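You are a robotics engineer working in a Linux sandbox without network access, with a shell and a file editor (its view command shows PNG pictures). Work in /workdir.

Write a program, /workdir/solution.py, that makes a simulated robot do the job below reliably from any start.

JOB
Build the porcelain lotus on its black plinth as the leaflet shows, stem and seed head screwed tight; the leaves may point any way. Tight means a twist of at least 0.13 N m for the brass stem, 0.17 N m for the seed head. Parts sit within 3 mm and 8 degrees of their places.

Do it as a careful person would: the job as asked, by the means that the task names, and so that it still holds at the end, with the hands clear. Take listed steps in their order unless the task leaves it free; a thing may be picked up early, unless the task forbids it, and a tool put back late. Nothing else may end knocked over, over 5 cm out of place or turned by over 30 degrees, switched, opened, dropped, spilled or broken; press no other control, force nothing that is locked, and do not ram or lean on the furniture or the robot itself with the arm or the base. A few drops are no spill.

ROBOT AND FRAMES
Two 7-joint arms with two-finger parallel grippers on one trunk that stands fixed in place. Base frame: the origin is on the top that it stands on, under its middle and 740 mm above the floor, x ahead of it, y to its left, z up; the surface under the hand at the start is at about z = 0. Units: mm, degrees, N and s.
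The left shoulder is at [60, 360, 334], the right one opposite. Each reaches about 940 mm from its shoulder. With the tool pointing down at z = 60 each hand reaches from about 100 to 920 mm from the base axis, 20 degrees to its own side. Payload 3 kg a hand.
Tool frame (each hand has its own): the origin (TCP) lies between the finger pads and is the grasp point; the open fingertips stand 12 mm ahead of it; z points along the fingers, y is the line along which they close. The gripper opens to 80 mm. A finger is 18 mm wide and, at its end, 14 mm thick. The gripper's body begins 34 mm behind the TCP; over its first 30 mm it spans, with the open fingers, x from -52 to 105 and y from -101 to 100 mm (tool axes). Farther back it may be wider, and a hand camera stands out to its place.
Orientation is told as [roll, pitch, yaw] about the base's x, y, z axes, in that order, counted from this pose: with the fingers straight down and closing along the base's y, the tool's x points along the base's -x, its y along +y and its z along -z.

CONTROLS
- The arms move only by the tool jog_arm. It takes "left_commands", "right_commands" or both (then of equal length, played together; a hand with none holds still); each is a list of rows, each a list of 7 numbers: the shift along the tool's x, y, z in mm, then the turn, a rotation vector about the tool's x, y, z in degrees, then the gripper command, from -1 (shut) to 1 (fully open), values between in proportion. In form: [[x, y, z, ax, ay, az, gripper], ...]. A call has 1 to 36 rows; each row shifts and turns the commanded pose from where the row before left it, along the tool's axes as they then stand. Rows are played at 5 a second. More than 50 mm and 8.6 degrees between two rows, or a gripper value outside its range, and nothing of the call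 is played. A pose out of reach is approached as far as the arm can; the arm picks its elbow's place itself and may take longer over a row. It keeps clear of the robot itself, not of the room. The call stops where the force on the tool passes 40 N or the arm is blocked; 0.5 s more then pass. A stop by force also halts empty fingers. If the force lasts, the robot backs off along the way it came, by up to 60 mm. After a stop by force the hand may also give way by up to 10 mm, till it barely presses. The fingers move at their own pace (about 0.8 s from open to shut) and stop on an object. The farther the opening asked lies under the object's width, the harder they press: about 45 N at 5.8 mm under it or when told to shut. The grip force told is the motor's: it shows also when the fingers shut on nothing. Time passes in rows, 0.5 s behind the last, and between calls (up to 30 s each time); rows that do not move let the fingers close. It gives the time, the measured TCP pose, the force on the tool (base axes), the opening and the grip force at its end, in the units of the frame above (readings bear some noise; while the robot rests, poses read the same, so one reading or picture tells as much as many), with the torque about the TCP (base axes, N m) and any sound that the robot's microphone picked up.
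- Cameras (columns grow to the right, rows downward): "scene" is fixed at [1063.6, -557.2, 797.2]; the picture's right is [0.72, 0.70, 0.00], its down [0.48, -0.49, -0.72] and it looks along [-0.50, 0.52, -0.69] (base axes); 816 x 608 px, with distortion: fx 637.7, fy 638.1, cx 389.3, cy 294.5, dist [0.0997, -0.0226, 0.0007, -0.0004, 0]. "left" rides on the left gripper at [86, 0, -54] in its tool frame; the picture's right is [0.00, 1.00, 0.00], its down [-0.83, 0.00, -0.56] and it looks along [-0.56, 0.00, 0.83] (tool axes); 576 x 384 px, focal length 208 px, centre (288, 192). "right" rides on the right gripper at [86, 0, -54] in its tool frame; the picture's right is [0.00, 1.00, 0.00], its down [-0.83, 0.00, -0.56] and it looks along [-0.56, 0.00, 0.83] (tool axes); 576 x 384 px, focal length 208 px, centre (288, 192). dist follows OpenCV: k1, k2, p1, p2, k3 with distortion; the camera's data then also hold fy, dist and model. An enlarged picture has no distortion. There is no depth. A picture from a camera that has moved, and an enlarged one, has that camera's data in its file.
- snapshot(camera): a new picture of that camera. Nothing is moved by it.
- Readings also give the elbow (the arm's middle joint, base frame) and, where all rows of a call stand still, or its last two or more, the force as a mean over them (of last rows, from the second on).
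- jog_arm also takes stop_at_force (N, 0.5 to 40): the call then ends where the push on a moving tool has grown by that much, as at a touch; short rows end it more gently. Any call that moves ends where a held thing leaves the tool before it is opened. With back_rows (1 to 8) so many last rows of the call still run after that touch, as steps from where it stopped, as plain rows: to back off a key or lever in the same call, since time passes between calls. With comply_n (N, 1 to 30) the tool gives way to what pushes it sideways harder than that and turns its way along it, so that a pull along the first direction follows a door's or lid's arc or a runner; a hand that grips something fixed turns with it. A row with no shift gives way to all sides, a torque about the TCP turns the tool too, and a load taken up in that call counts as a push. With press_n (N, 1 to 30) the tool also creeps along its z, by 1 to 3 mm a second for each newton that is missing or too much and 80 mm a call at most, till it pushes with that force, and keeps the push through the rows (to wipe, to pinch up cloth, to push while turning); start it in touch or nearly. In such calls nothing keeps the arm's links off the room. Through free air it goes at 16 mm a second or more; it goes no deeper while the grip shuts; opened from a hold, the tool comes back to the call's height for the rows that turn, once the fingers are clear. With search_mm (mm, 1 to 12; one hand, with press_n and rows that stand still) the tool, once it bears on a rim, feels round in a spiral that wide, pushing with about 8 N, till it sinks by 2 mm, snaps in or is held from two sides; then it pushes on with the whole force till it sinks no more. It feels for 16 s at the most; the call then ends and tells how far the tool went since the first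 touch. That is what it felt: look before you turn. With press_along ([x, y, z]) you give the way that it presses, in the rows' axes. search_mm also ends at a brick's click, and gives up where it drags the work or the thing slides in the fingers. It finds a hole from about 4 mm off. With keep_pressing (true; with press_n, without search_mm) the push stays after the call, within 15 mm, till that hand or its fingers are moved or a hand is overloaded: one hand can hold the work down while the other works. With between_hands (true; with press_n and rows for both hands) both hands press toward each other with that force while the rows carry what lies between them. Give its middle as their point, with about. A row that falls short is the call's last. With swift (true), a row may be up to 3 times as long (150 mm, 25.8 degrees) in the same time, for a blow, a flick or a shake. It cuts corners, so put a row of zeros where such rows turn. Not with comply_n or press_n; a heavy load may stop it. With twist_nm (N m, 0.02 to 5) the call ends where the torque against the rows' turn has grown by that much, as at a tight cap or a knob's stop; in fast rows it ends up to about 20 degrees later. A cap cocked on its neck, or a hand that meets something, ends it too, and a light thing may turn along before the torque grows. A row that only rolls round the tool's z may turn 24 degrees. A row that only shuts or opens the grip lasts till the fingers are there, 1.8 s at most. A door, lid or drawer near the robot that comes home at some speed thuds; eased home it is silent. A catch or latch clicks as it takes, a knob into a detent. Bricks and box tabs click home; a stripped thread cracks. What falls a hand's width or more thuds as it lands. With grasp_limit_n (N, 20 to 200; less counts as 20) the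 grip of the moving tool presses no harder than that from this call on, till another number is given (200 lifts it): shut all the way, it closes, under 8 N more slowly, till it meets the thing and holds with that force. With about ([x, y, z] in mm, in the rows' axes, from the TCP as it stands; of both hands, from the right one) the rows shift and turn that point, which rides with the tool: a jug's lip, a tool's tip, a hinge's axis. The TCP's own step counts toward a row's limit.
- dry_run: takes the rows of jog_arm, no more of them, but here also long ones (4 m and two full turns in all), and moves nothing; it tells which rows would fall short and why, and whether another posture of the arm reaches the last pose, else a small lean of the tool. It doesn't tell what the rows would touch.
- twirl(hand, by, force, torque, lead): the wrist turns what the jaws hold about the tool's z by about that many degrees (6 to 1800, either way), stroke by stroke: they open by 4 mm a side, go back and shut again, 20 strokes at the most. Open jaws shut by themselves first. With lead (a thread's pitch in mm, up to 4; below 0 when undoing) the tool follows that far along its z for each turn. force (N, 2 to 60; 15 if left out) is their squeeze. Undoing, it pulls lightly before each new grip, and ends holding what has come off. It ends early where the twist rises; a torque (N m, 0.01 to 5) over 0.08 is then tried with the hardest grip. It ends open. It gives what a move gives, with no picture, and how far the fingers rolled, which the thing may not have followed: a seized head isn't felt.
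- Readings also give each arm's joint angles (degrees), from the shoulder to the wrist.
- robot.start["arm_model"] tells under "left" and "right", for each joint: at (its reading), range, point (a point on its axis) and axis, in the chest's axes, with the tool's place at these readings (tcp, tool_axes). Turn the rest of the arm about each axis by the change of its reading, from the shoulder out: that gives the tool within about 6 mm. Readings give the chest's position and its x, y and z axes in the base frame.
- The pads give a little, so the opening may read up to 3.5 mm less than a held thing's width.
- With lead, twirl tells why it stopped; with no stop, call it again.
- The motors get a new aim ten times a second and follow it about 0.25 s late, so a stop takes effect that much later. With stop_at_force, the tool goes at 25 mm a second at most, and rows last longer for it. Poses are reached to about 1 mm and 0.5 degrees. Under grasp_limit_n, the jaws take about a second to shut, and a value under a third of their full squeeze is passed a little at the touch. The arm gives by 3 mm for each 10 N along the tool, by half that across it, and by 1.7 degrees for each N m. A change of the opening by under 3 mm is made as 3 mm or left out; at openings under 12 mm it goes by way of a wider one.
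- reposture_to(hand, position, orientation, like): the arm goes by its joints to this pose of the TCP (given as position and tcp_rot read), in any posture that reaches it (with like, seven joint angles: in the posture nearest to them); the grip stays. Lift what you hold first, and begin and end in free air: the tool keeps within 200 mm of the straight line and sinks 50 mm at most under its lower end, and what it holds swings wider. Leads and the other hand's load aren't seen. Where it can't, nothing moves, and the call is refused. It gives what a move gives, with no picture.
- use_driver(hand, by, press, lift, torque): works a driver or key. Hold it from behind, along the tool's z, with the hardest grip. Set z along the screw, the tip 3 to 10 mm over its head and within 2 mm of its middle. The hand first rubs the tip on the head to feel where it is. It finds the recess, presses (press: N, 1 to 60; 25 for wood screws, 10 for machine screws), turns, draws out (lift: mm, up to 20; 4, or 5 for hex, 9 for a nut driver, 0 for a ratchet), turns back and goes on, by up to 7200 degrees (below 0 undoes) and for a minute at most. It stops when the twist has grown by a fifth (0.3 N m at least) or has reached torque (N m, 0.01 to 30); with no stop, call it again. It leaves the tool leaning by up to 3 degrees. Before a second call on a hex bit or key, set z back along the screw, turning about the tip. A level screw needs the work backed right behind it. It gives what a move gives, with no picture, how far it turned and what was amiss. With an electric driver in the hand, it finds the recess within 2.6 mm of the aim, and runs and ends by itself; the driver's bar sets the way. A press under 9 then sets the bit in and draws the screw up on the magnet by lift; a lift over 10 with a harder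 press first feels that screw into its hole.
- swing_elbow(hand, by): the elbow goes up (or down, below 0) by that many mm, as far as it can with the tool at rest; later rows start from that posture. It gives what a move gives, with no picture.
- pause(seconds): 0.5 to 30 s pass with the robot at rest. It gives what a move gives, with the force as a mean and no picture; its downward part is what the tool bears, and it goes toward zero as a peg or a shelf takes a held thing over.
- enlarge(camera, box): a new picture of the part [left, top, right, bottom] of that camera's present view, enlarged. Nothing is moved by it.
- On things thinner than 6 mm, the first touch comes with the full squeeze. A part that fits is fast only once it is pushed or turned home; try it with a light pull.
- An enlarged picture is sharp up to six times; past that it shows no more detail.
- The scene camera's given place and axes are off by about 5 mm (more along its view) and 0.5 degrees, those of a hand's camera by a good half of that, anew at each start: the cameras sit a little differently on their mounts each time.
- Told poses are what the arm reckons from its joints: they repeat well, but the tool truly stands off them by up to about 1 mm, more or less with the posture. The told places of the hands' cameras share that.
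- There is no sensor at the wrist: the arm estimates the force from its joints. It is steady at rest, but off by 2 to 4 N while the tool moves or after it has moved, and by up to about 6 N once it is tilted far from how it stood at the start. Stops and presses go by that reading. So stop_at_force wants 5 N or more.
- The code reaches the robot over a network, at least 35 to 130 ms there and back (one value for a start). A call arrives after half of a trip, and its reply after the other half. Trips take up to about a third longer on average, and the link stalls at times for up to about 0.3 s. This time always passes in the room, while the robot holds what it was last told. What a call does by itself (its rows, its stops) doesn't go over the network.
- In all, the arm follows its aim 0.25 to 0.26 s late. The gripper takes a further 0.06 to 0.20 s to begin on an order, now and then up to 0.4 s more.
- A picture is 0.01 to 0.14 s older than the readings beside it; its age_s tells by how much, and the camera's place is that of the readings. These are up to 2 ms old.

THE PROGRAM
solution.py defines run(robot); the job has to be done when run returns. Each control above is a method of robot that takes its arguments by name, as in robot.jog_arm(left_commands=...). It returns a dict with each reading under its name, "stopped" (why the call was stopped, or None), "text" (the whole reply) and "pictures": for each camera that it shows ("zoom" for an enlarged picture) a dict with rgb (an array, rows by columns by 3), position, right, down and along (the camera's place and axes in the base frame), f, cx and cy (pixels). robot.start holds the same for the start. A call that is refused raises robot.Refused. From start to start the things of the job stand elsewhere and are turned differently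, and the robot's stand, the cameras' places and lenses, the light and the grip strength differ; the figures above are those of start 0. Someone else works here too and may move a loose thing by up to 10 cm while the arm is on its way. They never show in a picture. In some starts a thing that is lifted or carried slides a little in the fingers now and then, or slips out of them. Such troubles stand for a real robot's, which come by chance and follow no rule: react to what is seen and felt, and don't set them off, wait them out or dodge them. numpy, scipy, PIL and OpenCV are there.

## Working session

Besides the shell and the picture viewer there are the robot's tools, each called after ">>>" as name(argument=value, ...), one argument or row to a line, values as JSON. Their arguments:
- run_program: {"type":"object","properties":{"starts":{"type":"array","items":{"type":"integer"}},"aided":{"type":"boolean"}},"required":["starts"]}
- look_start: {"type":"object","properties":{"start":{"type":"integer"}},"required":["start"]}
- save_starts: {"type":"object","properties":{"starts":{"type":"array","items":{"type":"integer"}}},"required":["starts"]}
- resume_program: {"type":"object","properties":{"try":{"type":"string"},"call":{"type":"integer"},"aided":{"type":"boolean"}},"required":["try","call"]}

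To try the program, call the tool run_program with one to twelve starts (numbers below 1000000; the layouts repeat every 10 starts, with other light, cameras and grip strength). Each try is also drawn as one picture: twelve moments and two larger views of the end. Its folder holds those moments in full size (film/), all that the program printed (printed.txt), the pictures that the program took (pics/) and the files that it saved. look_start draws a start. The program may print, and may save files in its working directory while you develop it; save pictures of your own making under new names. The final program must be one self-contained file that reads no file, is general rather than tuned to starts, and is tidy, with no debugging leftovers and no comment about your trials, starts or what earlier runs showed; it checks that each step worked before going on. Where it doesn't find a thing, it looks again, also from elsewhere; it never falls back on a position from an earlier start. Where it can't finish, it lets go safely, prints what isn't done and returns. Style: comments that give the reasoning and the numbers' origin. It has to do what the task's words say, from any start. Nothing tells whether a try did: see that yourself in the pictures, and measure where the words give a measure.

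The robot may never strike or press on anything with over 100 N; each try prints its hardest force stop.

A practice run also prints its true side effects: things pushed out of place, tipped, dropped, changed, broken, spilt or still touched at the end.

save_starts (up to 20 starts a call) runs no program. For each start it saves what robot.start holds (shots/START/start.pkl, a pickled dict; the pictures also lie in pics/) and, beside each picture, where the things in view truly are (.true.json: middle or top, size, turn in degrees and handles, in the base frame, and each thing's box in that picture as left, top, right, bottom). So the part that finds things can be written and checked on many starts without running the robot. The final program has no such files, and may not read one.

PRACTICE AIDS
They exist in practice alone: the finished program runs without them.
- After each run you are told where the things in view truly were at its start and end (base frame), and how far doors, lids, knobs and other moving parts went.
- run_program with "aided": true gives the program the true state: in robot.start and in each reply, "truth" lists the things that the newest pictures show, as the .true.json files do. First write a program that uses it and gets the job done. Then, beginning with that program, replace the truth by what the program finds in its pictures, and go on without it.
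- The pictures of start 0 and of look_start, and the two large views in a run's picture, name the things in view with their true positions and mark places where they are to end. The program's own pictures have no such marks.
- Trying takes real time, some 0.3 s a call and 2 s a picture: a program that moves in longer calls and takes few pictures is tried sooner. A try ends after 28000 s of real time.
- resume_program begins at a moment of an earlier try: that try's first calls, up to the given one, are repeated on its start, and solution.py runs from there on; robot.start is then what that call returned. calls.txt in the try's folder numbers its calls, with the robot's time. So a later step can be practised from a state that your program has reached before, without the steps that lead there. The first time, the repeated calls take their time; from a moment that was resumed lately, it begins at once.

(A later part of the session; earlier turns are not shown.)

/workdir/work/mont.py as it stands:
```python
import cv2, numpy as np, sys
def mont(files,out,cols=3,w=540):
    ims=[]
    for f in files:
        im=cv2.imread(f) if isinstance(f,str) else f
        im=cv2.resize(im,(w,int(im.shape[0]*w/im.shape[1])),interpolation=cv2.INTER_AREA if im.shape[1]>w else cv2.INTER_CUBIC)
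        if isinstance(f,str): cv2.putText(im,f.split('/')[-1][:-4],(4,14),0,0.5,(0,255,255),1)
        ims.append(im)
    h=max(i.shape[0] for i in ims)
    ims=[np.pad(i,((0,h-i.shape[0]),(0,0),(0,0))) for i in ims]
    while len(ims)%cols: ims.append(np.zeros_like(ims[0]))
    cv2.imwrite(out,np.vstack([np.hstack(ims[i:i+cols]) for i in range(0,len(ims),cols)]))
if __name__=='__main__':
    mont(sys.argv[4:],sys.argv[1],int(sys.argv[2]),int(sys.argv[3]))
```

```bash
cd /workdir; for r in 010 011; do echo == $r; cut -c1-230 runs/${r}_start4/printed.txt | tail -42; done
```

```text
== 010
l [402, 219, 34] [402.1, 218.9, 34.0] [-0.2, -0.3, 0.0] F [0.2, 0.7, 1.1] T [-0.02, -0.09, -0.13] w 44.3 0.0 []
l grip [402.1, 219.0, 33.9] [-0.2, -0.3, 0.0] F [0.2, 0.7, 1.1] T [-0.04, -0.09, -0.14] w 26.0 24.1 []
l [469.7, -10.6, 222.0] [470.5, -10.2, 231.6] [0.2, 0.2, 0.1] F [0.5, -0.8, 0.8] T [-0.04, -0.1, -0.04] w 26.0 23.5 ["stopped in row 6 (left hand): the force on the tool changed by as much as was asked; the commanded pose now lies
    [('lotus pli', 21, 90, 0), ('large lot', 68, -87, 4), ('widest pe', 162, -63, 4), ('smallest ', 197, 89, 4), ('brass ste', 121, -166, 0), ('seed head', 220, -177, 0)]
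l grip [469.2, -11.0, 231.3] [0.2, 0.2, 0.1] F [0.0, -0.5, 0.3] T [0.01, 0.04, -0.01] w 36.0 0.0 []
    [('lotus pli', 21, 90, 0), ('large lot', 68, -87, 4), ('widest pe', 162, -63, 4), ('smallest ', 197, 89, 4), ('brass ste', 121, -166, 0), ('seed head', 220, -177, 0)]
l [512.0, 34.0, 48.0] [512.2, 34.6, 47.8] [0.0, 67.9, 79.8] F [0.3, 3.7, -0.7] T [-0.09, 0.08, -0.06] w 0.0 19.1 []
l still [513.2, 33.1, 43.0] [-0.8, 68.3, 79.0] F [0.5, 2.6, 18.2] T [-0.1, 0.04, 0.11] w 0.0 18.3 []
r [469.7, -10.6, 229.0] [469.9, -9.6, 228.1] [0.3, -0.3, 0.3] F [-3.0, 1.4, 1.7] T [0.02, -0.04, -0.06] w 40.2 0.2 []
r twirl [469.2, -10.3, 225.6] [-0.7, -0.5, -50.1] F [-0.7, 0.2, 2.3] T [-0.05, 0.09, -0.21] w 41.2 0.1 ['fingers rolled: 950.0', 'strokes: 6']
    [('lotus pli', 20, 90, 0), ('large lot', 68, -86, 4), ('widest pe', 162, -62, 4), ('smallest ', 197, 89, 4), ('brass ste', 121, -166, 0), ('seed head', 217, -46, 0)]
r twirl [469.7, -11.0, 223.5] [0.4, 0.2, 63.4] F [-2.1, -0.7, 1.2] T [0.27, 0.02, -0.13] w 41.0 0.1 ['fingers rolled: 845.0', 'strokes: 7']
    [('lotus pli', 20, 90, 0), ('large lot', 69, -86, 3), ('widest pe', 162, -63, 3), ('smallest ', 198, 88, 2), ('brass ste', 121, -166, 0), ('seed head', 214, -170, 0)]
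r twirl [469.5, -10.6, 223.7] [0.2, 0.0, -49.0] F [-0.3, -0.3, 1.6] T [0.18, 0.06, 0.02] w 41.0 0.0 ['fingers rolled: 92.0', 'strokes: 3', 'stopped: the twist at the wrist rose to the torque asked for']
    [('lotus pli', 20, 90, 0), ('large lot', 69, -86, 3), ('widest pe', 162, -64, 2), ('smallest ', 197, 85, 1), ('brass ste', 121, -166, 0), ('seed head', 214, 77, 0)]
r [469.7, -10.6, 223.7] [469.8, -10.5, 223.6] [0.0, 0.1, 60.0] F [-0.8, 0.0, 0.7] T [0.01, 0.05, -0.13] w 41.0 0.1 []
r grip [469.8, -10.5, 223.7] [0.1, 0.0, 60.0] F [-0.3, -0.2, 0.7] T [0.02, 0.08, -0.14] w 25.6 24.4 []
55.1 -0.26 0.6 None    [('lotus pli', 20, 90, 0), ('large lot', 69, -86, 2), ('widest pe', 162, -64, 2), ('smallest ', 197, 85, 1), ('brass ste', 121, -166, 0), ('seed head', 214, 72, 0)]
49.9 -0.1 0.6 None    [('lotus pli', 20, 90, 0), ('large lot', 69, -86, 2), ('widest pe', 162, -64, 2), ('smallest ', 197, 85, 1), ('brass ste', 121, -166, 0), ('seed head', 214, 67, 0)]
44.9 -0.05 1.1 None    [('lotus pli', 20, 90, 0), ('large lot', 69, -86, 2), ('widest pe', 162, -64, 2), ('smallest ', 197, 84, 1), ('brass ste', 121, -166, 0), ('seed head', 214, 62, 0)]
39.9 0.05 1.5 None    [('lotus pli', 20, 90, 0), ('large lot', 69, -86, 2), ('widest pe', 162, -64, 2), ('smallest ', 197, 84, 1), ('brass ste', 121, -166, 0), ('seed head', 214, 57, 0)]
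35.0 -0.1 1.1 None    [('lotus pli', 20, 90, 0), ('large lot', 70, -86, 2), ('widest pe', 162, -64, 2), ('smallest ', 197, 83, 1), ('brass ste', 121, -166, 0), ('seed head', 214, 52, 0)]
30.1 -0.12 1.2 None    [('lotus pli', 20, 90, 0), ('large lot', 70, -86, 2), ('widest pe', 162, -64, 2), ('smallest ', 197, 83, 1), ('brass ste', 121, -166, 0), ('seed head', 214, 47, 0)]
24.9 -0.09 2.0 None    [('lotus pli', 20, 90, 0), ('large lot', 70, -86, 2), ('widest pe', 162, -64, 2), ('smallest ', 197, 83, 0), ('brass ste', 121, -166, 0), ('seed head', 214, 42, 0)]
19.9 0.06 2.1 None    [('lotus pli', 20, 90, 0), ('large lot', 70, -86, 2), ('widest pe', 162, -65, 2), ('smallest ', 197, 83, 0), ('brass ste', 121, -166, 0), ('seed head', 214, 37, 0)]
14.7 -0.16 2.8 None    [('lotus pli', 20, 90, 0), ('large lot', 70, -86, 2), ('widest pe', 162, -65, 2), ('smallest ', 197, 82, 0), ('brass ste', 121, -166, 0), ('seed head', 214, 32, 0)]
9.8 -0.07 1.2 None    [('lotus pli', 20, 90, 0), ('large lot', 70, -86, 2), ('widest pe', 162, -65, 2), ('smallest ', 197, 82, 0), ('brass ste', 121, -166, 0), ('seed head', 214, 27, 0)]
4.7 -0.09 1.6 None    [('lotus pli', 20, 90, 0), ('large lot', 70, -86, 2), ('widest pe', 162, -65, 2), ('smallest ', 197, 82, 0), ('brass ste', 121, -166, 0), ('seed head', 214, 22, 0)]
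-0.1 -0.26 2.0 None    [('lotus pli', 20, 90, 0), ('large lot', 70, -86, 2), ('widest pe', 162, -65, 2), ('smallest ', 197, 81, 0), ('brass ste', 121, -166, 0), ('seed head', 214, 17, 0)]
-5.3 -0.12 1.1 None    [('lotus pli', 20, 90, 0), ('large lot', 70, -86, 2), ('widest pe', 162, -65, 2), ('smallest ', 197, 81, 0), ('brass ste', 121, -166, 0), ('seed head', 213, 12, 0)]
-10.3 -0.29 2.1 None    [('lotus pli', 20, 90, 0), ('large lot', 70, -86, 2), ('widest pe', 162, -65, 2), ('smallest ', 197, 80, 0), ('brass ste', 121, -166, 0), ('seed head', 213, 7, 0)]
-15.3 -0.04 1.8 None    [('lotus pli', 20, 90, 0), ('large lot', 70, -86, 2), ('widest pe', 162, -65, 2), ('smallest ', 197, 80, 0), ('brass ste', 121, -166, 0), ('seed head', 213, 2, 0)]
-20.4 -0.14 1.2 None    [('lotus pli', 20, 90, 0), ('large lot', 70, -86, 2), ('widest pe', 162, -65, 2), ('smallest ', 197, 80, 0), ('brass ste', 121, -166, 0), ('seed head', 213, -3, 0)]
-25.2 -0.06 2.3 None    [('lotus pli', 20, 90, 0), ('large lot', 70, -86, 2), ('widest pe', 162, -66, 2), ('smallest ', 197, 79, 0), ('brass ste', 121, -166, 0), ('seed head', 213, -8, 0)]
-30.3 -0.22 0.1 None    [('lotus pli', 20, 90, 0), ('large lot', 70, -86, 2), ('widest pe', 162, -66, 2), ('smallest ', 197, 79, 0), ('brass ste', 121, -166, 0), ('seed head', 213, -13, 0)]
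-35.1 -0.12 0.9 None    [('lotus pli', 20, 90, 0), ('large lot', 70, -86, 2), ('widest pe', 162, -66, 1), ('smallest ', 197, 79, 0), ('brass ste', 121, -166, 0), ('seed head', 213, -18, 0)]
-40.2 -0.13 1.7 None    [('lotus pli', 20, 90, 0), ('large lot', 70, -86, 2), ('widest pe', 162, -66, 1), ('smallest ', 197, 78, 0), ('brass ste', 121, -166, 0), ('seed head', 213, -23, 0)]
== 011
r grip [469.2, -9.8, 223.6] [0.0, -0.1, -40.2] F [-1.7, 0.6, 1.1] T [0.22, -0.01, -0.22] w 39.6 0.0 []
r [470.0, -10.9, 223.3] [470.5, -10.8, 223.3] [0.1, -0.1, 60.1] F [-1.7, -0.6, 0.8] T [0.18, 0.0, -0.26] w 39.6 0.0 []
r [470.0, -10.9, 223.3] [470.3, -11.1, 222.7] [0.0, 0.0, 140.0] F [-1.1, 1.2, 2.5] T [0.19, -0.06, -0.29] w 39.6 0.0 []
r grip [470.1, -11.1, 222.8] [0.0, 0.0, 140.0] F [-1.5, 0.9, 2.6] T [0.2, -0.06, -0.29] w 25.6 24.1 []
129.9 -0.06 []   [('lotu', 90), ('sepa', -67), ('wide', -66), ('wide', 98), ('narr', 93), ('smal', 78), ('bras', -166), ('seed', -33)]
119.7 -0.16 []   [('lotu', 90), ('sepa', -67), ('wide', -66), ('wide', 97), ('narr', 93), ('smal', 78), ('bras', -166), ('seed', -44)]
109.8 -0.23 []   [('lotu', 90), ('sepa', -67), ('wide', -66), ('wide', 97), ('narr', 92), ('smal', 77), ('bras', -166), ('seed', -53)]
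100.0 -0.21 []   [('lotu', 90), ('sepa', -68), ('wide', -66), ('wide', 97), ('narr', 92), ('smal', 77), ('bras', -166), ('seed', -63)]
89.7 -0.26 []   [('lotu', 90), ('sepa', -68), ('wide', -66), ('wide', 97), ('narr', 91), ('smal', 76), ('bras', -166), ('seed', -73)]
80.0 -0.08 []   [('lotu', 90), ('sepa', -68), ('wide', -68), ('wide', 95), ('narr', 90), ('smal', 75), ('bras', -167), ('seed', -83)]
69.8 -0.22 []   [('lotu', 90), ('sepa', -69), ('wide', -68), ('wide', 95), ('narr', 89), ('smal', 74), ('bras', -167), ('seed', -93)]
60.0 -0.07 []   [('lotu', 90), ('sepa', -71), ('wide', -70), ('wide', 92), ('narr', 87), ('smal', 71), ('bras', -169), ('seed', -103)]
50.2 -0.13 []   [('lotu', 90), ('sepa', -73), ('wide', -73), ('wide', 90), ('narr', 84), ('smal', 68), ('bras', -171), ('seed', -113)]
40.0 -0.07 []   [('lotu', 90), ('sepa', -74), ('wide', -75), ('wide', 88), ('narr', 82), ('smal', 66), ('bras', -172), ('seed', -123)]
29.9 -0.02 []   [('lotu', 90), ('sepa', -77), ('wide', -78), ('wide', 84), ('narr', 78), ('smal', 62), ('bras', -175), ('seed', -133)]
20.0 0.07 []   [('lotu', 90), ('sepa', -82), ('wide', -83), ('wide', 79), ('narr', 73), ('smal', 57), ('bras', -180), ('seed', -143)]
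9.9 -0.02 []   [('lotu', 90), ('sepa', -82), ('wide', -84), ('wide', 78), ('narr', 72), ('smal', 55), ('bras', 180), ('seed', -153)]
0.0 -0.1 []   [('lotu', 90), ('sepa', -83), ('wide', -85), ('wide', 77), ('narr', 71), ('smal', 54), ('bras', 180), ('seed', -163)]
-10.0 -0.03 []   [('lotu', 90), ('sepa', -83), ('wide', -85), ('wide', 77), ('narr', 70), ('smal', 54), ('bras', 180), ('seed', -173)]
-19.8 0.05 []   [('lotu', 90), ('sepa', -83), ('wide', -85), ('wide', 76), ('narr', 70), ('smal', 53), ('bras', 180), ('seed', 178)]
-29.9 0.0 []   [('lotu', 90), ('sepa', -83), ('wide', -86), ('wide', 76), ('narr', 69), ('smal', 52), ('bras', 180), ('seed', 171)]
-40.1 -0.05 []   [('lotu', 90), ('sepa', -83), ('wide', -86), ('wide', 76), ('narr', 69), ('smal', 52), ('bras', 180), ('seed', 170)]
-50.2 0.01 []   [('lotu', 90), ('sepa', -83), ('wide', -86), ('wide', 76), ('narr', 69), ('smal', 52), ('bras', 180), ('seed', 170)]
-59.7 0.15 []   [('lotu', 90), ('sepa', -83), ('wide', -86), ('wide', 75), ('narr', 69), ('smal', 52), ('bras', 180), ('seed', 168)]
```

```bash
cd /workdir; python3 work/mont.py work/a.png 4 400 shots/{0,1,2,3,5,6,7,8}/pics/*right.png; ls shots/0/pics
```

```text
000_left.json
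000_left.png
000_left.true.json
000_right.json
000_right.png
000_right.true.json
000_scene.json
000_scene.png
000_scene.true.json
```

View /workdir/work/a.png

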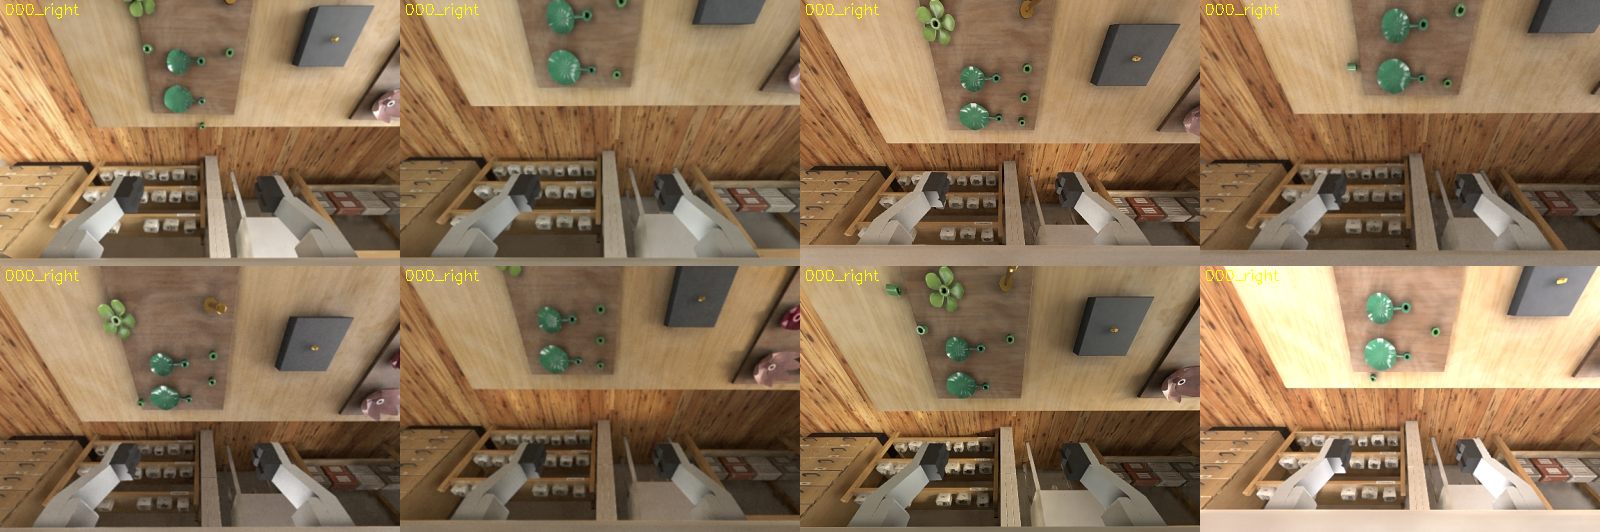

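```bash
cd /workdir; ls runs/009_start4 | head -30; df -h . | tail -1; f=$(ls runs/009_start4/*.py 2>/dev/null | head -1); [ -n "$f" ] && sed -n '60,200p' $f; python3 - <<'E'
import json
d=json.load(open('/workdir/shots/6/pics/000_scene.true.json'))
for t in (d if isinstance(d,list) else d['things']): print(t)
E
```

```text
b1_held.pkl
b1_held.png
b1_low.pkl
b1_low.png
b1_pre.pkl
b1_pre.png
b2_held.pkl
b2_held.png
b2_low.pkl
b2_low.png
b2_pre.pkl
b2_pre.png
b3_held.pkl
b3_held.png
b3_low.pkl
b3_low.png
b3_pre.pkl
b3_pre.png
calls.txt
film
film.png
l1_held.pkl
l1_held.png
l1_low.pkl
l1_low.png
l1_pre.pkl
l1_pre.png
l2_held.pkl
l2_held.png
l2_low.pkl
/dev/vda        252G  1.8G   80G   3% /
def zoom(robot,cam,P,mm,name,c=None):
    if c is None: c=robot.snapshot(camera=cam)['pictures'][cam]
    (u,v),z=proj(c,P); H,W=c['rgb'].shape[:2]
    w=min(W/2,max(W/12,mm/2*c['f']/z)); h=w*H/W
    u=np.clip(u,w,W-w); v=np.clip(v,h,H-h)
    r=robot.enlarge(camera=cam,box=[int(u-w),int(v-h),int(u+w),int(v+h)]); save(name,r['pictures']['zoom'])
def run(robot):
    b=Bot(robot); h='right'; L='left'
    S=np.array([469.7,-10.6])
    c=robot.snapshot(camera='scene')['pictures']['scene']
    def put(h,P,base,dz,yaw,al,name,tag,zend,yaw2,w=32,lim=200):
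        b.move(h,[*P,260],D(yaw,al),g=w/40-1,quiet=True)
        b.move(h,[*P,base+dz+50],D(yaw,al),quiet=True,fine=1)
        zoom(robot,h,[*P,base+dz],170,tag+'_pre')
        b.move(h,[*P,base+dz],D(yaw,al),step=5,stop_at_force=7,fine=1)
        b.grip(h,0,grasp_limit_n=lim)
        b.move(h,[*P,260],D(yaw,al),quiet=True)
        b.move(h,[*S,260],D(yaw2,al),quiet=True)
        b.move(h,[*S,216+dz],D(yaw2,al),fine=2,quiet=True)
        b.truth(name)
        zoom(robot,h,[*S,225],150,tag+'_held')
        b.move(h,[*S,zend],D(yaw2,al),step=4,stop_at_force=7)
        b.truth(name,'brass')
        zoom(robot,'scene',[*S,150],300,tag+'_low',c)
        b.grip(h,b.last[h+'_width']+8)
        p,R=b.pose(h)
        if al: b.move(h,p-R[:,2]*40,R,quiet=True); p,R=b.pose(h)
        b.move(h,[*p[:2],270],R,quiet=True)
        b.truth(name)
    def hub(C,yaw,L): a=np.radians(yaw); return np.array(C)-(L/2-9)*np.array([np.cos(a),np.sin(a)])
    put(h,[620,-220],10,17.5,0,40,'bead','b1',123,-60)
    put(h,hub([608,-327],-92,111),10,17.5,-92,40,'large','l1',123,-90)
    put(h,[555,-220],10,17.5,0,40,'bead','b2',123,-60)
    put(h,hub([512,-321],-86,89),10,17.5,-86,40,'small lotus','l2',123,-70)
    put(h,[490,-220],10,17.5,0,40,'bead','b3',128,-60)
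    a=np.radians(-69); P=np.array([425,-383])-3*np.array([np.cos(a),np.sin(a)])
    put(h,P,10,17.5,0,0,'sepal','se',180,0,w=26)
    b.move(h,[500,-300,300],D())
    put(L,[400,373],10,20,0,0,'widest','r1',180,0,w=26)
    put(L,[615,249],10,20,0,0,'wide p','r2',180,0,w=26)
    a=np.radians(98); P=np.array([544,456])-2*np.array([np.cos(a),np.sin(a)])
    put(L,P,0,20,0,0,'narrow','r3',185,0,w=24)
    put(L,[497,223],10,26,3,0,'smallest','r4',205,0,w=70,lim=20)
{'name': 'lotus plinth', 'centre': [470.0, 40.0, 21.0], 'size': [110.0, 110.0, 41.0], 'yaw': 90.0, 'tilt': 0, 'foot_top_z': [0.0, 41.0], 'box': [314, 291, 422, 360]}
{'name': 'stem bead', 'centre': [620.0, -170.0, 19.0], 'size': [18.0, 18.0, 18.0], 'yaw': 90.0, 'tilt': 0, 'foot_top_z': [10.0, 28.0], 'box': [433, 417, 452, 441]}
{'name': 'large lotus leaf', 'centre': [609.0, -276.0, 17.0], 'size': [111.0, 75.0, 14.0], 'yaw': -92.0, 'tilt': 0, 'foot_top_z': [10.0, 24.0], 'box': [350, 451, 437, 532]}
{'name': 'stem bead', 'centre': [555.0, -170.0, 19.0], 'size': [18.0, 18.0, 18.0], 'yaw': 90.0, 'tilt': 0, 'foot_top_z': [10.0, 28.0], 'box': [372, 406, 389, 430]}
{'name': 'small lotus leaf', 'centre': [513.0, -270.0, 17.0], 'size': [89.0, 54.0, 14.0], 'yaw': -86.0, 'tilt': 0, 'foot_top_z': [10.0, 24.0], 'box': [267, 436, 327, 499]}
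{'name': 'stem bead', 'centre': [490.0, -170.0, 19.0], 'size': [18.0, 18.0, 18.0], 'yaw': 90.0, 'tilt': 0, 'foot_top_z': [10.0, 28.0], 'box': [313, 396, 331, 419]}
{'name': 'sepal ring', 'centre': [401.0, -350.0, 16.0], 'size': [66.0, 69.0, 12.0], 'yaw': -57.0, 'tilt': 0, 'foot_top_z': [10.0, 22.0], 'box': [108, 472, 191, 524]}
{'name': 'widest petal ring', 'centre': [351.0, 420.0, 29.0], 'size': [124.0, 124.0, 43.0], 'yaw': -151.0, 'tilt': 21, 'foot_top_z': [-21.0, 79.0], 'box': [338, 189, 407, 231]}
{'name': 'wide petal ring', 'centre': [624.0, 299.0, 30.0], 'size': [104.0, 104.0, 39.0], 'yaw': 101.0, 'tilt': 0, 'foot_top_z': [10.0, 49.0], 'box': [489, 233, 560, 273]}
{'name': 'narrow petal ring', 'centre': [617.0, 430.0, 26.0], 'size': [78.0, 80.0, 32.0], 'yaw': 79.0, 'tilt': 0, 'foot_top_z': [10.0, 42.0], 'box': [507, 214, 557, 243]}
{'name': 'smallest petal ring', 'centre': [504.0, 277.0, 22.0], 'size': [58.0, 53.0, 24.0], 'yaw': 91.0, 'tilt': 0, 'foot_top_z': [10.0, 34.0], 'box': [423, 244, 460, 267]}
{'name': 'brass stem', 'centre': [395.0, -180.0, 101.0], 'size': [24.0, 24.0, 181.0], 'yaw': 180.0, 'tilt': 0, 'foot_top_z': [10.0, 191.0], 'box': [218, 246, 248, 411]}
{'name': 'seed head', 'centre': [409.0, 276.0, 23.0], 'size': [27.0, 27.0, 26.0], 'yaw': -179.0, 'tilt': 0, 'foot_top_z': [10.0, 36.0], 'box': [373, 239, 391, 259]}
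{'name': 'petal board', 'centre': [523.0, 353.0, 5.0], 'size': [240.0, 320.0, 10.0], 'yaw': 91.0, 'tilt': 0, 'foot_top_z': [0.0, 10.0], 'box': [345, 216, 574, 295]}
{'name': 'stem board', 'centre': [495.0, -250.0, 10.0], 'size': [240.0, 320.0, 20.0], 'yaw': 90.0, 'tilt': 0, 'foot_top_z': [0.0, 20.0], 'box': [71, 375, 485, 596]}
{'name': 'lotus leaflet', 'centre': [172.0, 56.0, 133.0], 'size': [420.0, 193.0, 265.0], 'yaw': 89.0, 'tilt': 0, 'foot_top_z': [0.0, 265.0], 'box': [-17, 75, 298, 385]}
```

```bash
cd /workdir; cat > solution.py <<'E'
import time, os
def run(robot):
    t=time.time()
    robot.jog_arm(left_commands=[[0,0,0,0,0,0,-1]],right_commands=[[0,0,0,0,0,0,-1]])
    r=robot.pause(seconds=20)
    print('wall',round(t%10000,1),round(time.time()%10000,1),os.cpu_count(),'grip',r['left_grasp_force'],r['right_grasp_force'])
E
```

```text
(no output)
```

>>> run_program(
  starts=[0,1,2,3],
  aided=true,
)

```text
start 0: the program ran to its end; ended at 22 s after 2 calls; force stops 0; side effects: none; picture: runs/013_start0/film.png
truly, at the start (base frame, mm): lotus plinth middle [470.0, -10.0, 21.0], turned 90.0 degrees; stem bead middle [699.0, -288.0, 9.0], turned -77.0 degrees; large lotus leaf middle [611.0, -337.0, 17.0], turned -93.0 degrees; stem bead middle [488.0, -414.0, 19.0], turned -119.0 degrees; small lotus leaf middle [516.0, -329.0, 17.0], turned -87.0 degrees; stem bead middle [495.0, -228.0, 19.0], turned 89.0 degrees; sepal ring middle [395.0, -415.0, 16.0], turned -170.0 degrees; widest petal ring middle [371.0, 353.0, 32.0], turned -42.0 degrees; wide petal ring middle [620.0, 231.0, 30.0], turned 99.0 degrees; narrow petal ring middle [590.0, 387.0, 26.0], turned 85.0 degrees; smallest petal ring middle [500.0, 213.0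, 22.0], turned 89.0 degrees; brass stem middle [400.0, -236.0, 101.0], turned 179.0 degrees; seed head middle [405.0, 214.0, 23.0], turned 179.0 degrees; petal board middle [521.0, 288.0, 5.0], turned 89.0 degrees; stem board middle [498.0, -308.0, 10.0], turned 89.0 degrees; lotus leaflet middle [179.0, 12.0, 133.0], turned 88.0 degrees
truly, at the end (base frame, mm): lotus plinth middle [470.0, -10.0, 21.0], turned 90.0 degrees; stem bead middle [699.0, -288.0, 9.0], turned -77.0 degrees; large lotus leaf middle [611.0, -337.0, 17.0], turned -93.0 degrees; stem bead middle [488.0, -414.0, 19.0], turned -119.0 degrees; small lotus leaf middle [516.0, -329.0, 17.0], turned -87.0 degrees; stem bead middle [495.0, -228.0, 19.0], turned 89.0 degrees; sepal ring middle [395.0, -415.0, 16.0], turned -170.0 degrees; widest petal ring middle [371.0, 353.0, 32.0], turned -42.0 degrees; wide petal ring middle [620.0, 231.0, 30.0], turned 99.0 degrees; narrow petal ring middle [590.0, 387.0, 26.0], turned 85.0 degrees; smallest petal ring middle [500.0, 213.0, 22.0], turned 89.0 degrees; brass stem middle [400.0, -236.0, 101.0], turned 179.0 degrees; seed head middle [405.0, 214.0, 23.0], turned 179.0 degrees; petal board middle [521.0, 288.0, 5.0], turned 89.0 degrees; stem board middle [498.0, -308.0, 10.0], turned 89.0 degrees; lotus leaflet middle [179.0, 12.0, 133.0], turned 88.0 degrees
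wall 4223.4 4240.0 2 grip 34.8 24.2

start 1: the program ran to its end; ended at 22 s after 2 calls; force stops 0; side effects: none; picture: runs/013_start1/film.png
truly, at the start (base frame, mm): lotus plinth middle [470.0, -10.0, 21.0], turned 90.0 degrees; stem bead middle [620.0, -220.0, 19.0], turned 90.0 degrees; large lotus leaf middle [609.0, -326.0, 17.0], turned -92.0 degrees; stem bead middle [432.0, -355.0, 19.0], turned 125.0 degrees; small lotus leaf middle [513.0, -320.0, 17.0], turned -86.0 degrees; stem bead middle [490.0, -220.0, 19.0], turned 90.0 degrees; sepal ring middle [382.0, -416.0, 16.0], turned 93.0 degrees; widest petal ring middle [397.0, 389.0, 32.0], turned 162.0 degrees; wide petal ring middle [611.0, 232.0, 30.0], turned 96.0 degrees; narrow petal ring middle [593.0, 393.0, 26.0], turned -163.0 degrees; smallest petal ring middle [490.0, 220.0, 22.0], turned 86.0 degrees; brass stem middle [395.0, -230.0, 101.0], turned 180.0 degrees; seed head middle [395.0, 226.0, 23.0], turned 176.0 degrees; petal board middle [515.0, 293.0, 5.0], turned 86.0 degrees; stem board middle [495.0, -300.0, 10.0], turned 90.0 degrees
truly, at the end (base frame, mm): lotus plinth middle [470.0, -10.0, 21.0], turned 90.0 degrees; stem bead middle [620.0, -220.0, 19.0], turned 90.0 degrees; large lotus leaf middle [609.0, -326.0, 17.0], turned -92.0 degrees; stem bead middle [432.0, -355.0, 19.0], turned 125.0 degrees; small lotus leaf middle [513.0, -320.0, 17.0], turned -86.0 degrees; stem bead middle [490.0, -220.0, 19.0], turned 90.0 degrees; sepal ring middle [382.0, -416.0, 16.0], turned 93.0 degrees; widest petal ring middle [397.0, 389.0, 32.0], turned 162.0 degrees; wide petal ring middle [611.0, 232.0, 30.0], turned 96.0 degrees; narrow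 petal ring middle [593.0, 393.0, 26.0], turned -163.0 degrees; smallest petal ring middle [490.0, 220.0, 22.0], turned 86.0 degrees; brass stem middle [395.0, -230.0, 101.0], turned 180.0 degrees; seed head middle [395.0, 226.0, 23.0], turned 176.0 degrees; petal board middle [515.0, 293.0, 5.0], turned 86.0 degrees; stem board middle [495.0, -300.0, 10.0], turned 90.0 degrees
wall 4223.6 4240.2 2 grip 18.3 16.4

start 2: the program ran to its end; ended at 22 s after 2 calls; force stops 0; side effects: none; picture: runs/013_start2/film.png
truly, at the start (base frame, mm): lotus plinth middle [470.0, 40.0, 21.0], turned 90.0 degrees; stem bead middle [620.0, -170.0, 19.0], turned 90.0 degrees; large lotus leaf middle [609.0, -276.0, 17.0], turned -92.0 degrees; stem bead middle [555.0, -170.0, 19.0], turned 90.0 degrees; small lotus leaf middle [513.0, -270.0, 17.0], turned -86.0 degrees; stem bead middle [490.0, -170.0, 19.0], turned 90.0 degrees; sepal ring middle [413.0, -347.0, 16.0], turned -122.0 degrees; widest petal ring middle [400.0, 386.0, 32.0], turned 79.0 degrees; wide petal ring middle [601.0, 289.0, 30.0], turned 99.0 degrees; narrow petal ring middle [631.0, 412.0, 26.0], turned -168.0 degrees; smallest petal ring middle [481.0, 271.0, 22.0], turned 89.0 degrees; brass stem middle [395.0, -180.0, 101.0], turned 180.0 degrees; seed head middle [386.0, 273.0, 23.0], turned 179.0 degrees; stem board middle [495.0, -250.0, 10.0], turned 90.0 degrees; petal board middle [502.0, 346.0, 5.0], turned 89.0 degrees; lotus leaflet middle [190.0, 40.0, 133.0], turned 90.0 degrees
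truly, at the end (base frame, mm): lotus plinth middle [470.0, 40.0, 21.0], turned 90.0 degrees; stem bead middle [620.0, -170.0, 19.0], turned 90.0 degrees; large lotus leaf middle [609.0, -276.0, 17.0], turned -92.0 degrees; stem bead middle [555.0, -170.0, 19.0], turned 90.0 degrees; small lotus leaf middle [513.0, -270.0, 17.0], turned -86.0 degrees; stem bead middle [490.0, -170.0, 19.0], turned 90.0 degrees; sepal ring middle [413.0, -347.0, 16.0], turned -122.0 degrees; widest petal ring middle [400.0, 386.0, 32.0], turned 79.0 degrees; wide petal ring middle [601.0, 289.0, 30.0], turned 99.0 degrees; narrow petal ring middle [631.0, 412.0, 26.0], turned -168.0 degrees; smallest petal ring middle [481.0, 271.0, 22.0], turned 89.0 degrees; brass stem middle [395.0, -180.0, 101.0], turned 180.0 degrees; seed head middle [386.0, 273.0, 23.0], turned 179.0 degrees; stem board middle [495.0, -250.0, 10.0], turned 90.0 degrees; petal board middle [502.0, 346.0, 5.0], turned 89.0 degrees; lotus leaflet middle [190.0, 40.0, 133.0], turned 90.0 degrees
wall 4223.4 4240.1 2 grip 18.2 18.7

start 3: the program ran to its end; ended at 22 s after 2 calls; force stops 0; side effects: none; picture: runs/013_start3/film.png
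truly, at the start (base frame, mm): lotus plinth middle [470.0, -10.0, 21.0], turned 90.0 degrees; stem bead middle [620.0, -220.0, 19.0], turned 90.0 degrees; large lotus leaf middle [609.0, -326.0, 17.0], turned -92.0 degrees; stem bead middle [587.0, -439.0, 9.0], turned 1.0 degrees; small lotus leaf middle [513.0, -320.0, 17.0], turned -86.0 degrees; stem bead middle [490.0, -220.0, 19.0], turned 90.0 degrees; sepal ring middle [408.0, -397.0, 16.0], turned -92.0 degrees; widest petal ring middle [380.0, 388.0, 32.0], turned -177.0 degrees; wide petal ring middle [595.0, 225.0, 30.0], turned 100.0 degrees; narrow petal ring middle [568.0, 432.0, 17.0], turned 72.0 degrees; smallest petal ring middle [475.0, 205.0, 22.0], turned 90.0 degrees; brass stem middle [395.0, -230.0, 101.0], turned 180.0 degrees; seed head middle [544.0, 342.0, 23.0], turned 116.0 degrees; stem board middle [495.0, -300.0, 10.0], turned 90.0 degrees; petal board middle [495.0, 280.0, 5.0], turned 90.0 degrees
truly, at the end (base frame, mm): lotus plinth middle [470.0, -10.0, 21.0], turned 90.0 degrees; stem bead middle [620.0, -220.0, 19.0], turned 90.0 degrees; large lotus leaf middle [609.0, -326.0, 17.0], turned -92.0 degrees; stem bead middle [587.0, -439.0, 9.0], turned 1.0 degrees; small lotus leaf middle [513.0, -320.0, 17.0], turned -86.0 degrees; stem bead middle [490.0, -220.0, 19.0], turned 90.0 degrees; sepal ring middle [408.0, -397.0, 16.0], turned -92.0 degrees; widest petal ring middle [380.0, 388.0, 32.0], turned -177.0 degrees; wide petal ring middle [595.0, 225.0, 30.0], turned 100.0 degrees; narrow petal ring middle [568.0, 432.0, 17.0], turned 72.0 degrees; smallest petal ring middle [475.0, 205.0, 22.0], turned 90.0 degrees; brass stem middle [395.0, -230.0, 101.0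], turned 180.0 degrees; seed head middle [544.0, 342.0, 23.0], turned 116.0 degrees; stem board middle [495.0, -300.0, 10.0], turned 90.0 degrees; petal board middle [495.0, 280.0, 5.0], turned 90.0 degrees
wall 4223.6 4239.5 2 grip 15.9 15.7
```

```bash
cd /workdir
mkdir -p work/src; cat > work/src/motion.py <<'E'
import numpy as np
import cv2
from scipy.spatial.transform import Rotation

UP = np.array([0.0, 0.0, 1.0])
DOWNWARD = np.diag([-1.0, 1.0, -1.0])       # the tool's axes at roll = pitch = yaw = 0


def turn(axis, degrees):
    return Rotation.from_rotvec(np.radians(degrees) * np.asarray(axis, float)).as_matrix()


def heading(degrees):
    """The level unit vector at this angle from the base's x."""
    return np.array([np.cos(np.radians(degrees)), np.sin(np.radians(degrees)), 0.0])


def wrap(angle, period=360.0):
    return (angle + period / 2) % period - period / 2


def attitude(yaw, pitch=0.0):
    """Tool axes. With pitch > 0 the hand comes in from heading(yaw), camera on top."""
    return turn(UP, yaw) @ turn([0, 1, 0], pitch) @ DOWNWARD


class Arm:
    def __init__(self, robot, name):
        self.robot, self.name = robot, name
        self.side = 1 if name == 'left' else -1
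        self.opening = 80.0
        self.read(robot.start)

    def read(self, reply):
        self.reply = reply
        self.p = np.array(reply[self.name + '_position'], float)
        self.R = Rotation.from_euler('xyz', reply[self.name + '_tcp_rot'], degrees=True).as_matrix() @ DOWNWARD
        self.width = reply[self.name + '_width']

    def play(self, rows, **options):
        """Plays rows of shift and turn; tells whether all of them ran."""
        for i in range(0, len(rows), 36):
            part = [[float(v) for v in (*row, self.opening / 40 - 1)] for row in rows[i:i + 36]]
            self.read(self.robot.jog_arm(**{self.name + '_commands': part}, **options))
            if self.reply['stopped']:
                return False
        return True

    def split(self, R):
        """Yaw and lean of the tool. The yaw is counted within the last joint's range, whose
        middle lies about 75 degrees toward the other arm."""
        x, y, z, w = Rotation.from_matrix(R @ DOWNWARD).as_quat()
        middle = -75 * self.side
        yaw = middle + wrap(2 * np.degrees(np.arctan2(z, w)) - middle)
        return yaw, Rotation.from_matrix(turn(UP, -yaw) @ R @ DOWNWARD).as_rotvec(degrees=True)

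    def go(self, *poses, step=45.0, **options):
        """Straight lines through the poses (position, axes), at `step` mm a row."""
        rows, p, R = [], self.p, self.R
        for goal_p, goal_R in poses:
            start, (yaw0, lean0), (yaw1, lean1) = p, self.split(R), self.split(goal_R)
            angle = np.hypot(yaw1 - yaw0, np.linalg.norm(lean1 - lean0))
            count = int(max(np.linalg.norm(goal_p - start) / step, angle / 8)) + 1
            for f in np.arange(1, count + 1) / count:
                next_p = start + f * (goal_p - start)
                next_R = turn(UP, yaw0 + f * (yaw1 - yaw0)) @ turn(lean0 + f * (lean1 - lean0), 1) @ DOWNWARD
                rows.append([*(R.T @ (next_p - p)), *Rotation.from_matrix(R.T @ next_R).as_rotvec(degrees=True)])
                p, R = next_p, next_R
        return self.play(rows, **options)

    def settle(self, p, R):
        """A long move ends about 1 mm off; short ones take most of that away."""
        for _ in range(3):
            if not self.go((p, R)):
                return False
            if np.linalg.norm(self.p - p) < 0.45:
                break
        return True

    def grip(self, opening, **options):
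        self.opening = float(np.clip(opening, 0, 80))
        self.play([[0] * 6], **options)

    def roll(self, degrees, advance=0.0):
        """Turns about the tool's z (clockwise from above) while advancing along it."""
        count = int(abs(degrees) / 23.5) + 1
        return self.play([[0, 0, advance / count, 0, 0, degrees / count]] * count)
E
cat > work/src/data1.py <<'E'
import pickle
CAM=np.array([86.3,0,-54.5])
LOG=[]
def keep(tag,arm,r,key):
    pic=dict(r['pictures'][key]); pic['png']=cv2.imencode('.png',pic.pop('rgb'))[1]
    LOG.append(dict(tag=tag,hand=arm.name,p=arm.p.copy(),R=arm.R.copy(),width=arm.width,pic=pic,truth=r.get('truth')))
    return r
def snap(tag,arm): return keep(tag,arm,arm.robot.snapshot(camera=arm.name),arm.name)
def zoom(tag,arm,P,span):
    q=arm.R.T@(np.array(P,float)-arm.p)-CAM
    z=q@[-.562,0,.827]; u=288+207.7*q[1]/z; v=192+207.7*(q@[-.827,0,-.562])/z
    h=int(np.clip(span/2*207.7/z/2,16,96))*2; w=h*3//2
    u=int(np.clip(u,w,576-w)); v=int(np.clip(v,h,384-h))
    return keep(tag,arm,arm.robot.enlarge(camera=arm.name,box=[u-w,v-h,u+w,v+h]),'zoom')
def campose(c,yaw=0,pitch=20):
    R=attitude(yaw,pitch); return np.array(c,float)-R@CAM,R
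def run(robot):
    try: work(robot)
    finally: pickle.dump(LOG,open('log.pkl','wb'))
def work(robot):
    A={n:Arm(robot,n) for n in('left','right')}; L,Rr=A['left'],A['right']
    def truth():
        return robot.snapshot(camera='scene')['truth']
    def one(T,n): return next((t for t in T if n in t['name']),None)
    T={}
    def add(ts):
        for t in ts: T[t['name']+str(t['centre'])]=t
    add(robot.start['truth'])
    for a in A.values():
        a.go(campose([470,300*a.side,430],0,22))
        add(snap('survey',a)['truth'])
        keep('fingers',a,robot.enlarge(camera=a.name,box=[144,192,432,384]),'zoom')
        keep('survey2',a,robot.enlarge(camera=a.name,box=[72,0,504,288]),'zoom')
    T=list(T.values()); pl=np.array(one(T,'plinth')['centre']); pl[2]=30
    for a in A.values():
        for yaw in (0,90,-70) if a.side<0 else (0,-90,70):
            a.go(campose(pl+[0,0,310]-60*heading(yaw)+0,yaw))
            zoom(f'plinth{yaw}',a,pl,175)
            if yaw==0: keep('fingers2',a,robot.enlarge(camera=a.name,box=[144,192,432,384]),'zoom')
        a.go(campose([470,300*a.side,430],0,22))
    def stereo(a,t,span):
        P=np.array(t['centre'])
        for k,dy in enumerate((-70,70)):
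            a.go(campose([P[0]-50,P[1]+dy,345]))
            if k==0: snap('near '+t['name'],a)
            zoom('AB'[k]+' '+t['name'],a,P,span)
    st=one(T,'brass'); stereo(Rr,st,150)
    def rel():
        t=truth(); s,p=one(t,'brass'),one(t,'plinth')
        return (s['centre'],s['tilt'],'rel',wrap(s['yaw']-p['yaw']),'plinth',p['centre'],p['yaw']) if s and p else None
    a=Rr; S=np.array([*st['centre'][:2],0.]); R=attitude(0)
    a.opening=30; a.go((S+[0,0,255],R)); a.settle(S+[0,0,225],R)
    r=zoom('pre stem',a,S+[0,0,120],130); snap('pre stem n',a)
    st=one(truth(),'brass') or st; S=np.array([*st['centre'][:2],0.])
    a.settle(S+[0,0,225],R); a.settle(S+[0,0,165],R); a.grip(0)
    print('grip',a.width,a.reply['right_grasp_force'],rel())
    a.go((S+[0,0,185],R),step=10); a.go((S+[0,0,240],R),(pl+[60,0,210],R))
    zoom('held stem',a,a.p+[0,0,-145],90); snap('held stem n',a); zoom('held stem top',a,a.p+[0,0,10],70); zoom('plinth held',a,pl,175)
    print('held',a.p,a.width,rel())
    t=truth(); off=np.array(one(t,'brass')['centre'])-a.p; off[2]=0
    C=np.array([*one(t,'plinth')['centre'][:2],0.])
    a.settle(C-off+[0,0,203],R); a.go((C-off+[0,0,184],R),step=3,stop_at_force=6)
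    print('set',a.p,rel())
    HR=attitude(80,68); L.opening=0
    L.go((C+[42,130,200],HR),(C+[42,44,90],HR)); L.settle(C+[42,44,48],HR)
    L.play([[0]*6]*3,press_n=15,press_along=[float(v) for v in L.R.T@-UP],keep_pressing=True)
    print('hold',L.p,L.reply['left_force'])
    X=a.p.copy(); t0=a.reply['clock']
    def tz():
        a.read(robot.pause(seconds=1)); return a.reply['right_ft_torque'][2]
    a.roll(50,0.17); 
    for k in range(7):
        a.grip(20); a.roll(-270); a.settle(X,attitude(220)); a.grip(0,grasp_limit_n=24); t1=a.reply['right_ft_torque'][2]
        a.roll(270,.94); X[2]-=.94 if k<5 else 0
        print(k,a.reply['clock']-t0,a.p,a.reply['right_force'],'T',t1,a.reply['right_ft_torque'][2],a.reply['right_grasp_force'],rel(),a.reply['stopped'])
    a.grip(30); a.go((C+[0,0,255],a.R),(C+[0,0,255],attitude(0)))
    zoom('tip above',a,C+[0,0,205],50)
    a.go((C+[60,0,255],attitude(0))); zoom('tip v',a,C+[0,0,205],50)
    a.go((C+[60,0,255],attitude(0,40))); zoom('tip 40',a,C+[0,0,205],50)
    C=np.array([*one(truth(),'plinth')['centre'][:2],0.])
    def foot(yaw,back=0):
        R=attitude(yaw,68); return C+[0,0,46]+heading(yaw)*(6.5+back),R
    a.opening=36
    p,R=foot(-78,45); a.go((C+[0,-130,255],R),(p+[0,0,40],R),(p,R)); a.settle(*foot(-78))
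    for k in range(2):
        a.grip(0,grasp_limit_n=24)
        a.play([[0,0,0,*(a.R.T@UP*-6)]]*4,about=[0,0,7])
        print('foot',a.width,a.reply['right_grasp_force'],rel(),a.reply['stopped'])
        a.grip(36); a.settle(*foot(-78))
    p,R=foot(-78,45); a.go((p,R),(p+[0,0,40],R),(C+[0,-130,255],R))
    L.go((C+[42,44,70],HR),(C+[42,130,200],HR)); L.opening=80; L.go(campose([470,300,430],0,22)); a.opening=80
    print('end',rel(),a.reply['clock'])
    for t in T:
        if any(n in t['name'] for n in('board','leaflet','plinth','brass')): continue
        a=L if t['centre'][1]>pl[1] else Rr
        stereo(a,t,max(t['size'])+45)
    print(a.reply['clock'])
E
cat work/src/motion.py work/src/data1.py > solution.py; python3 -c "import solution"
```

```text
(no output)
```

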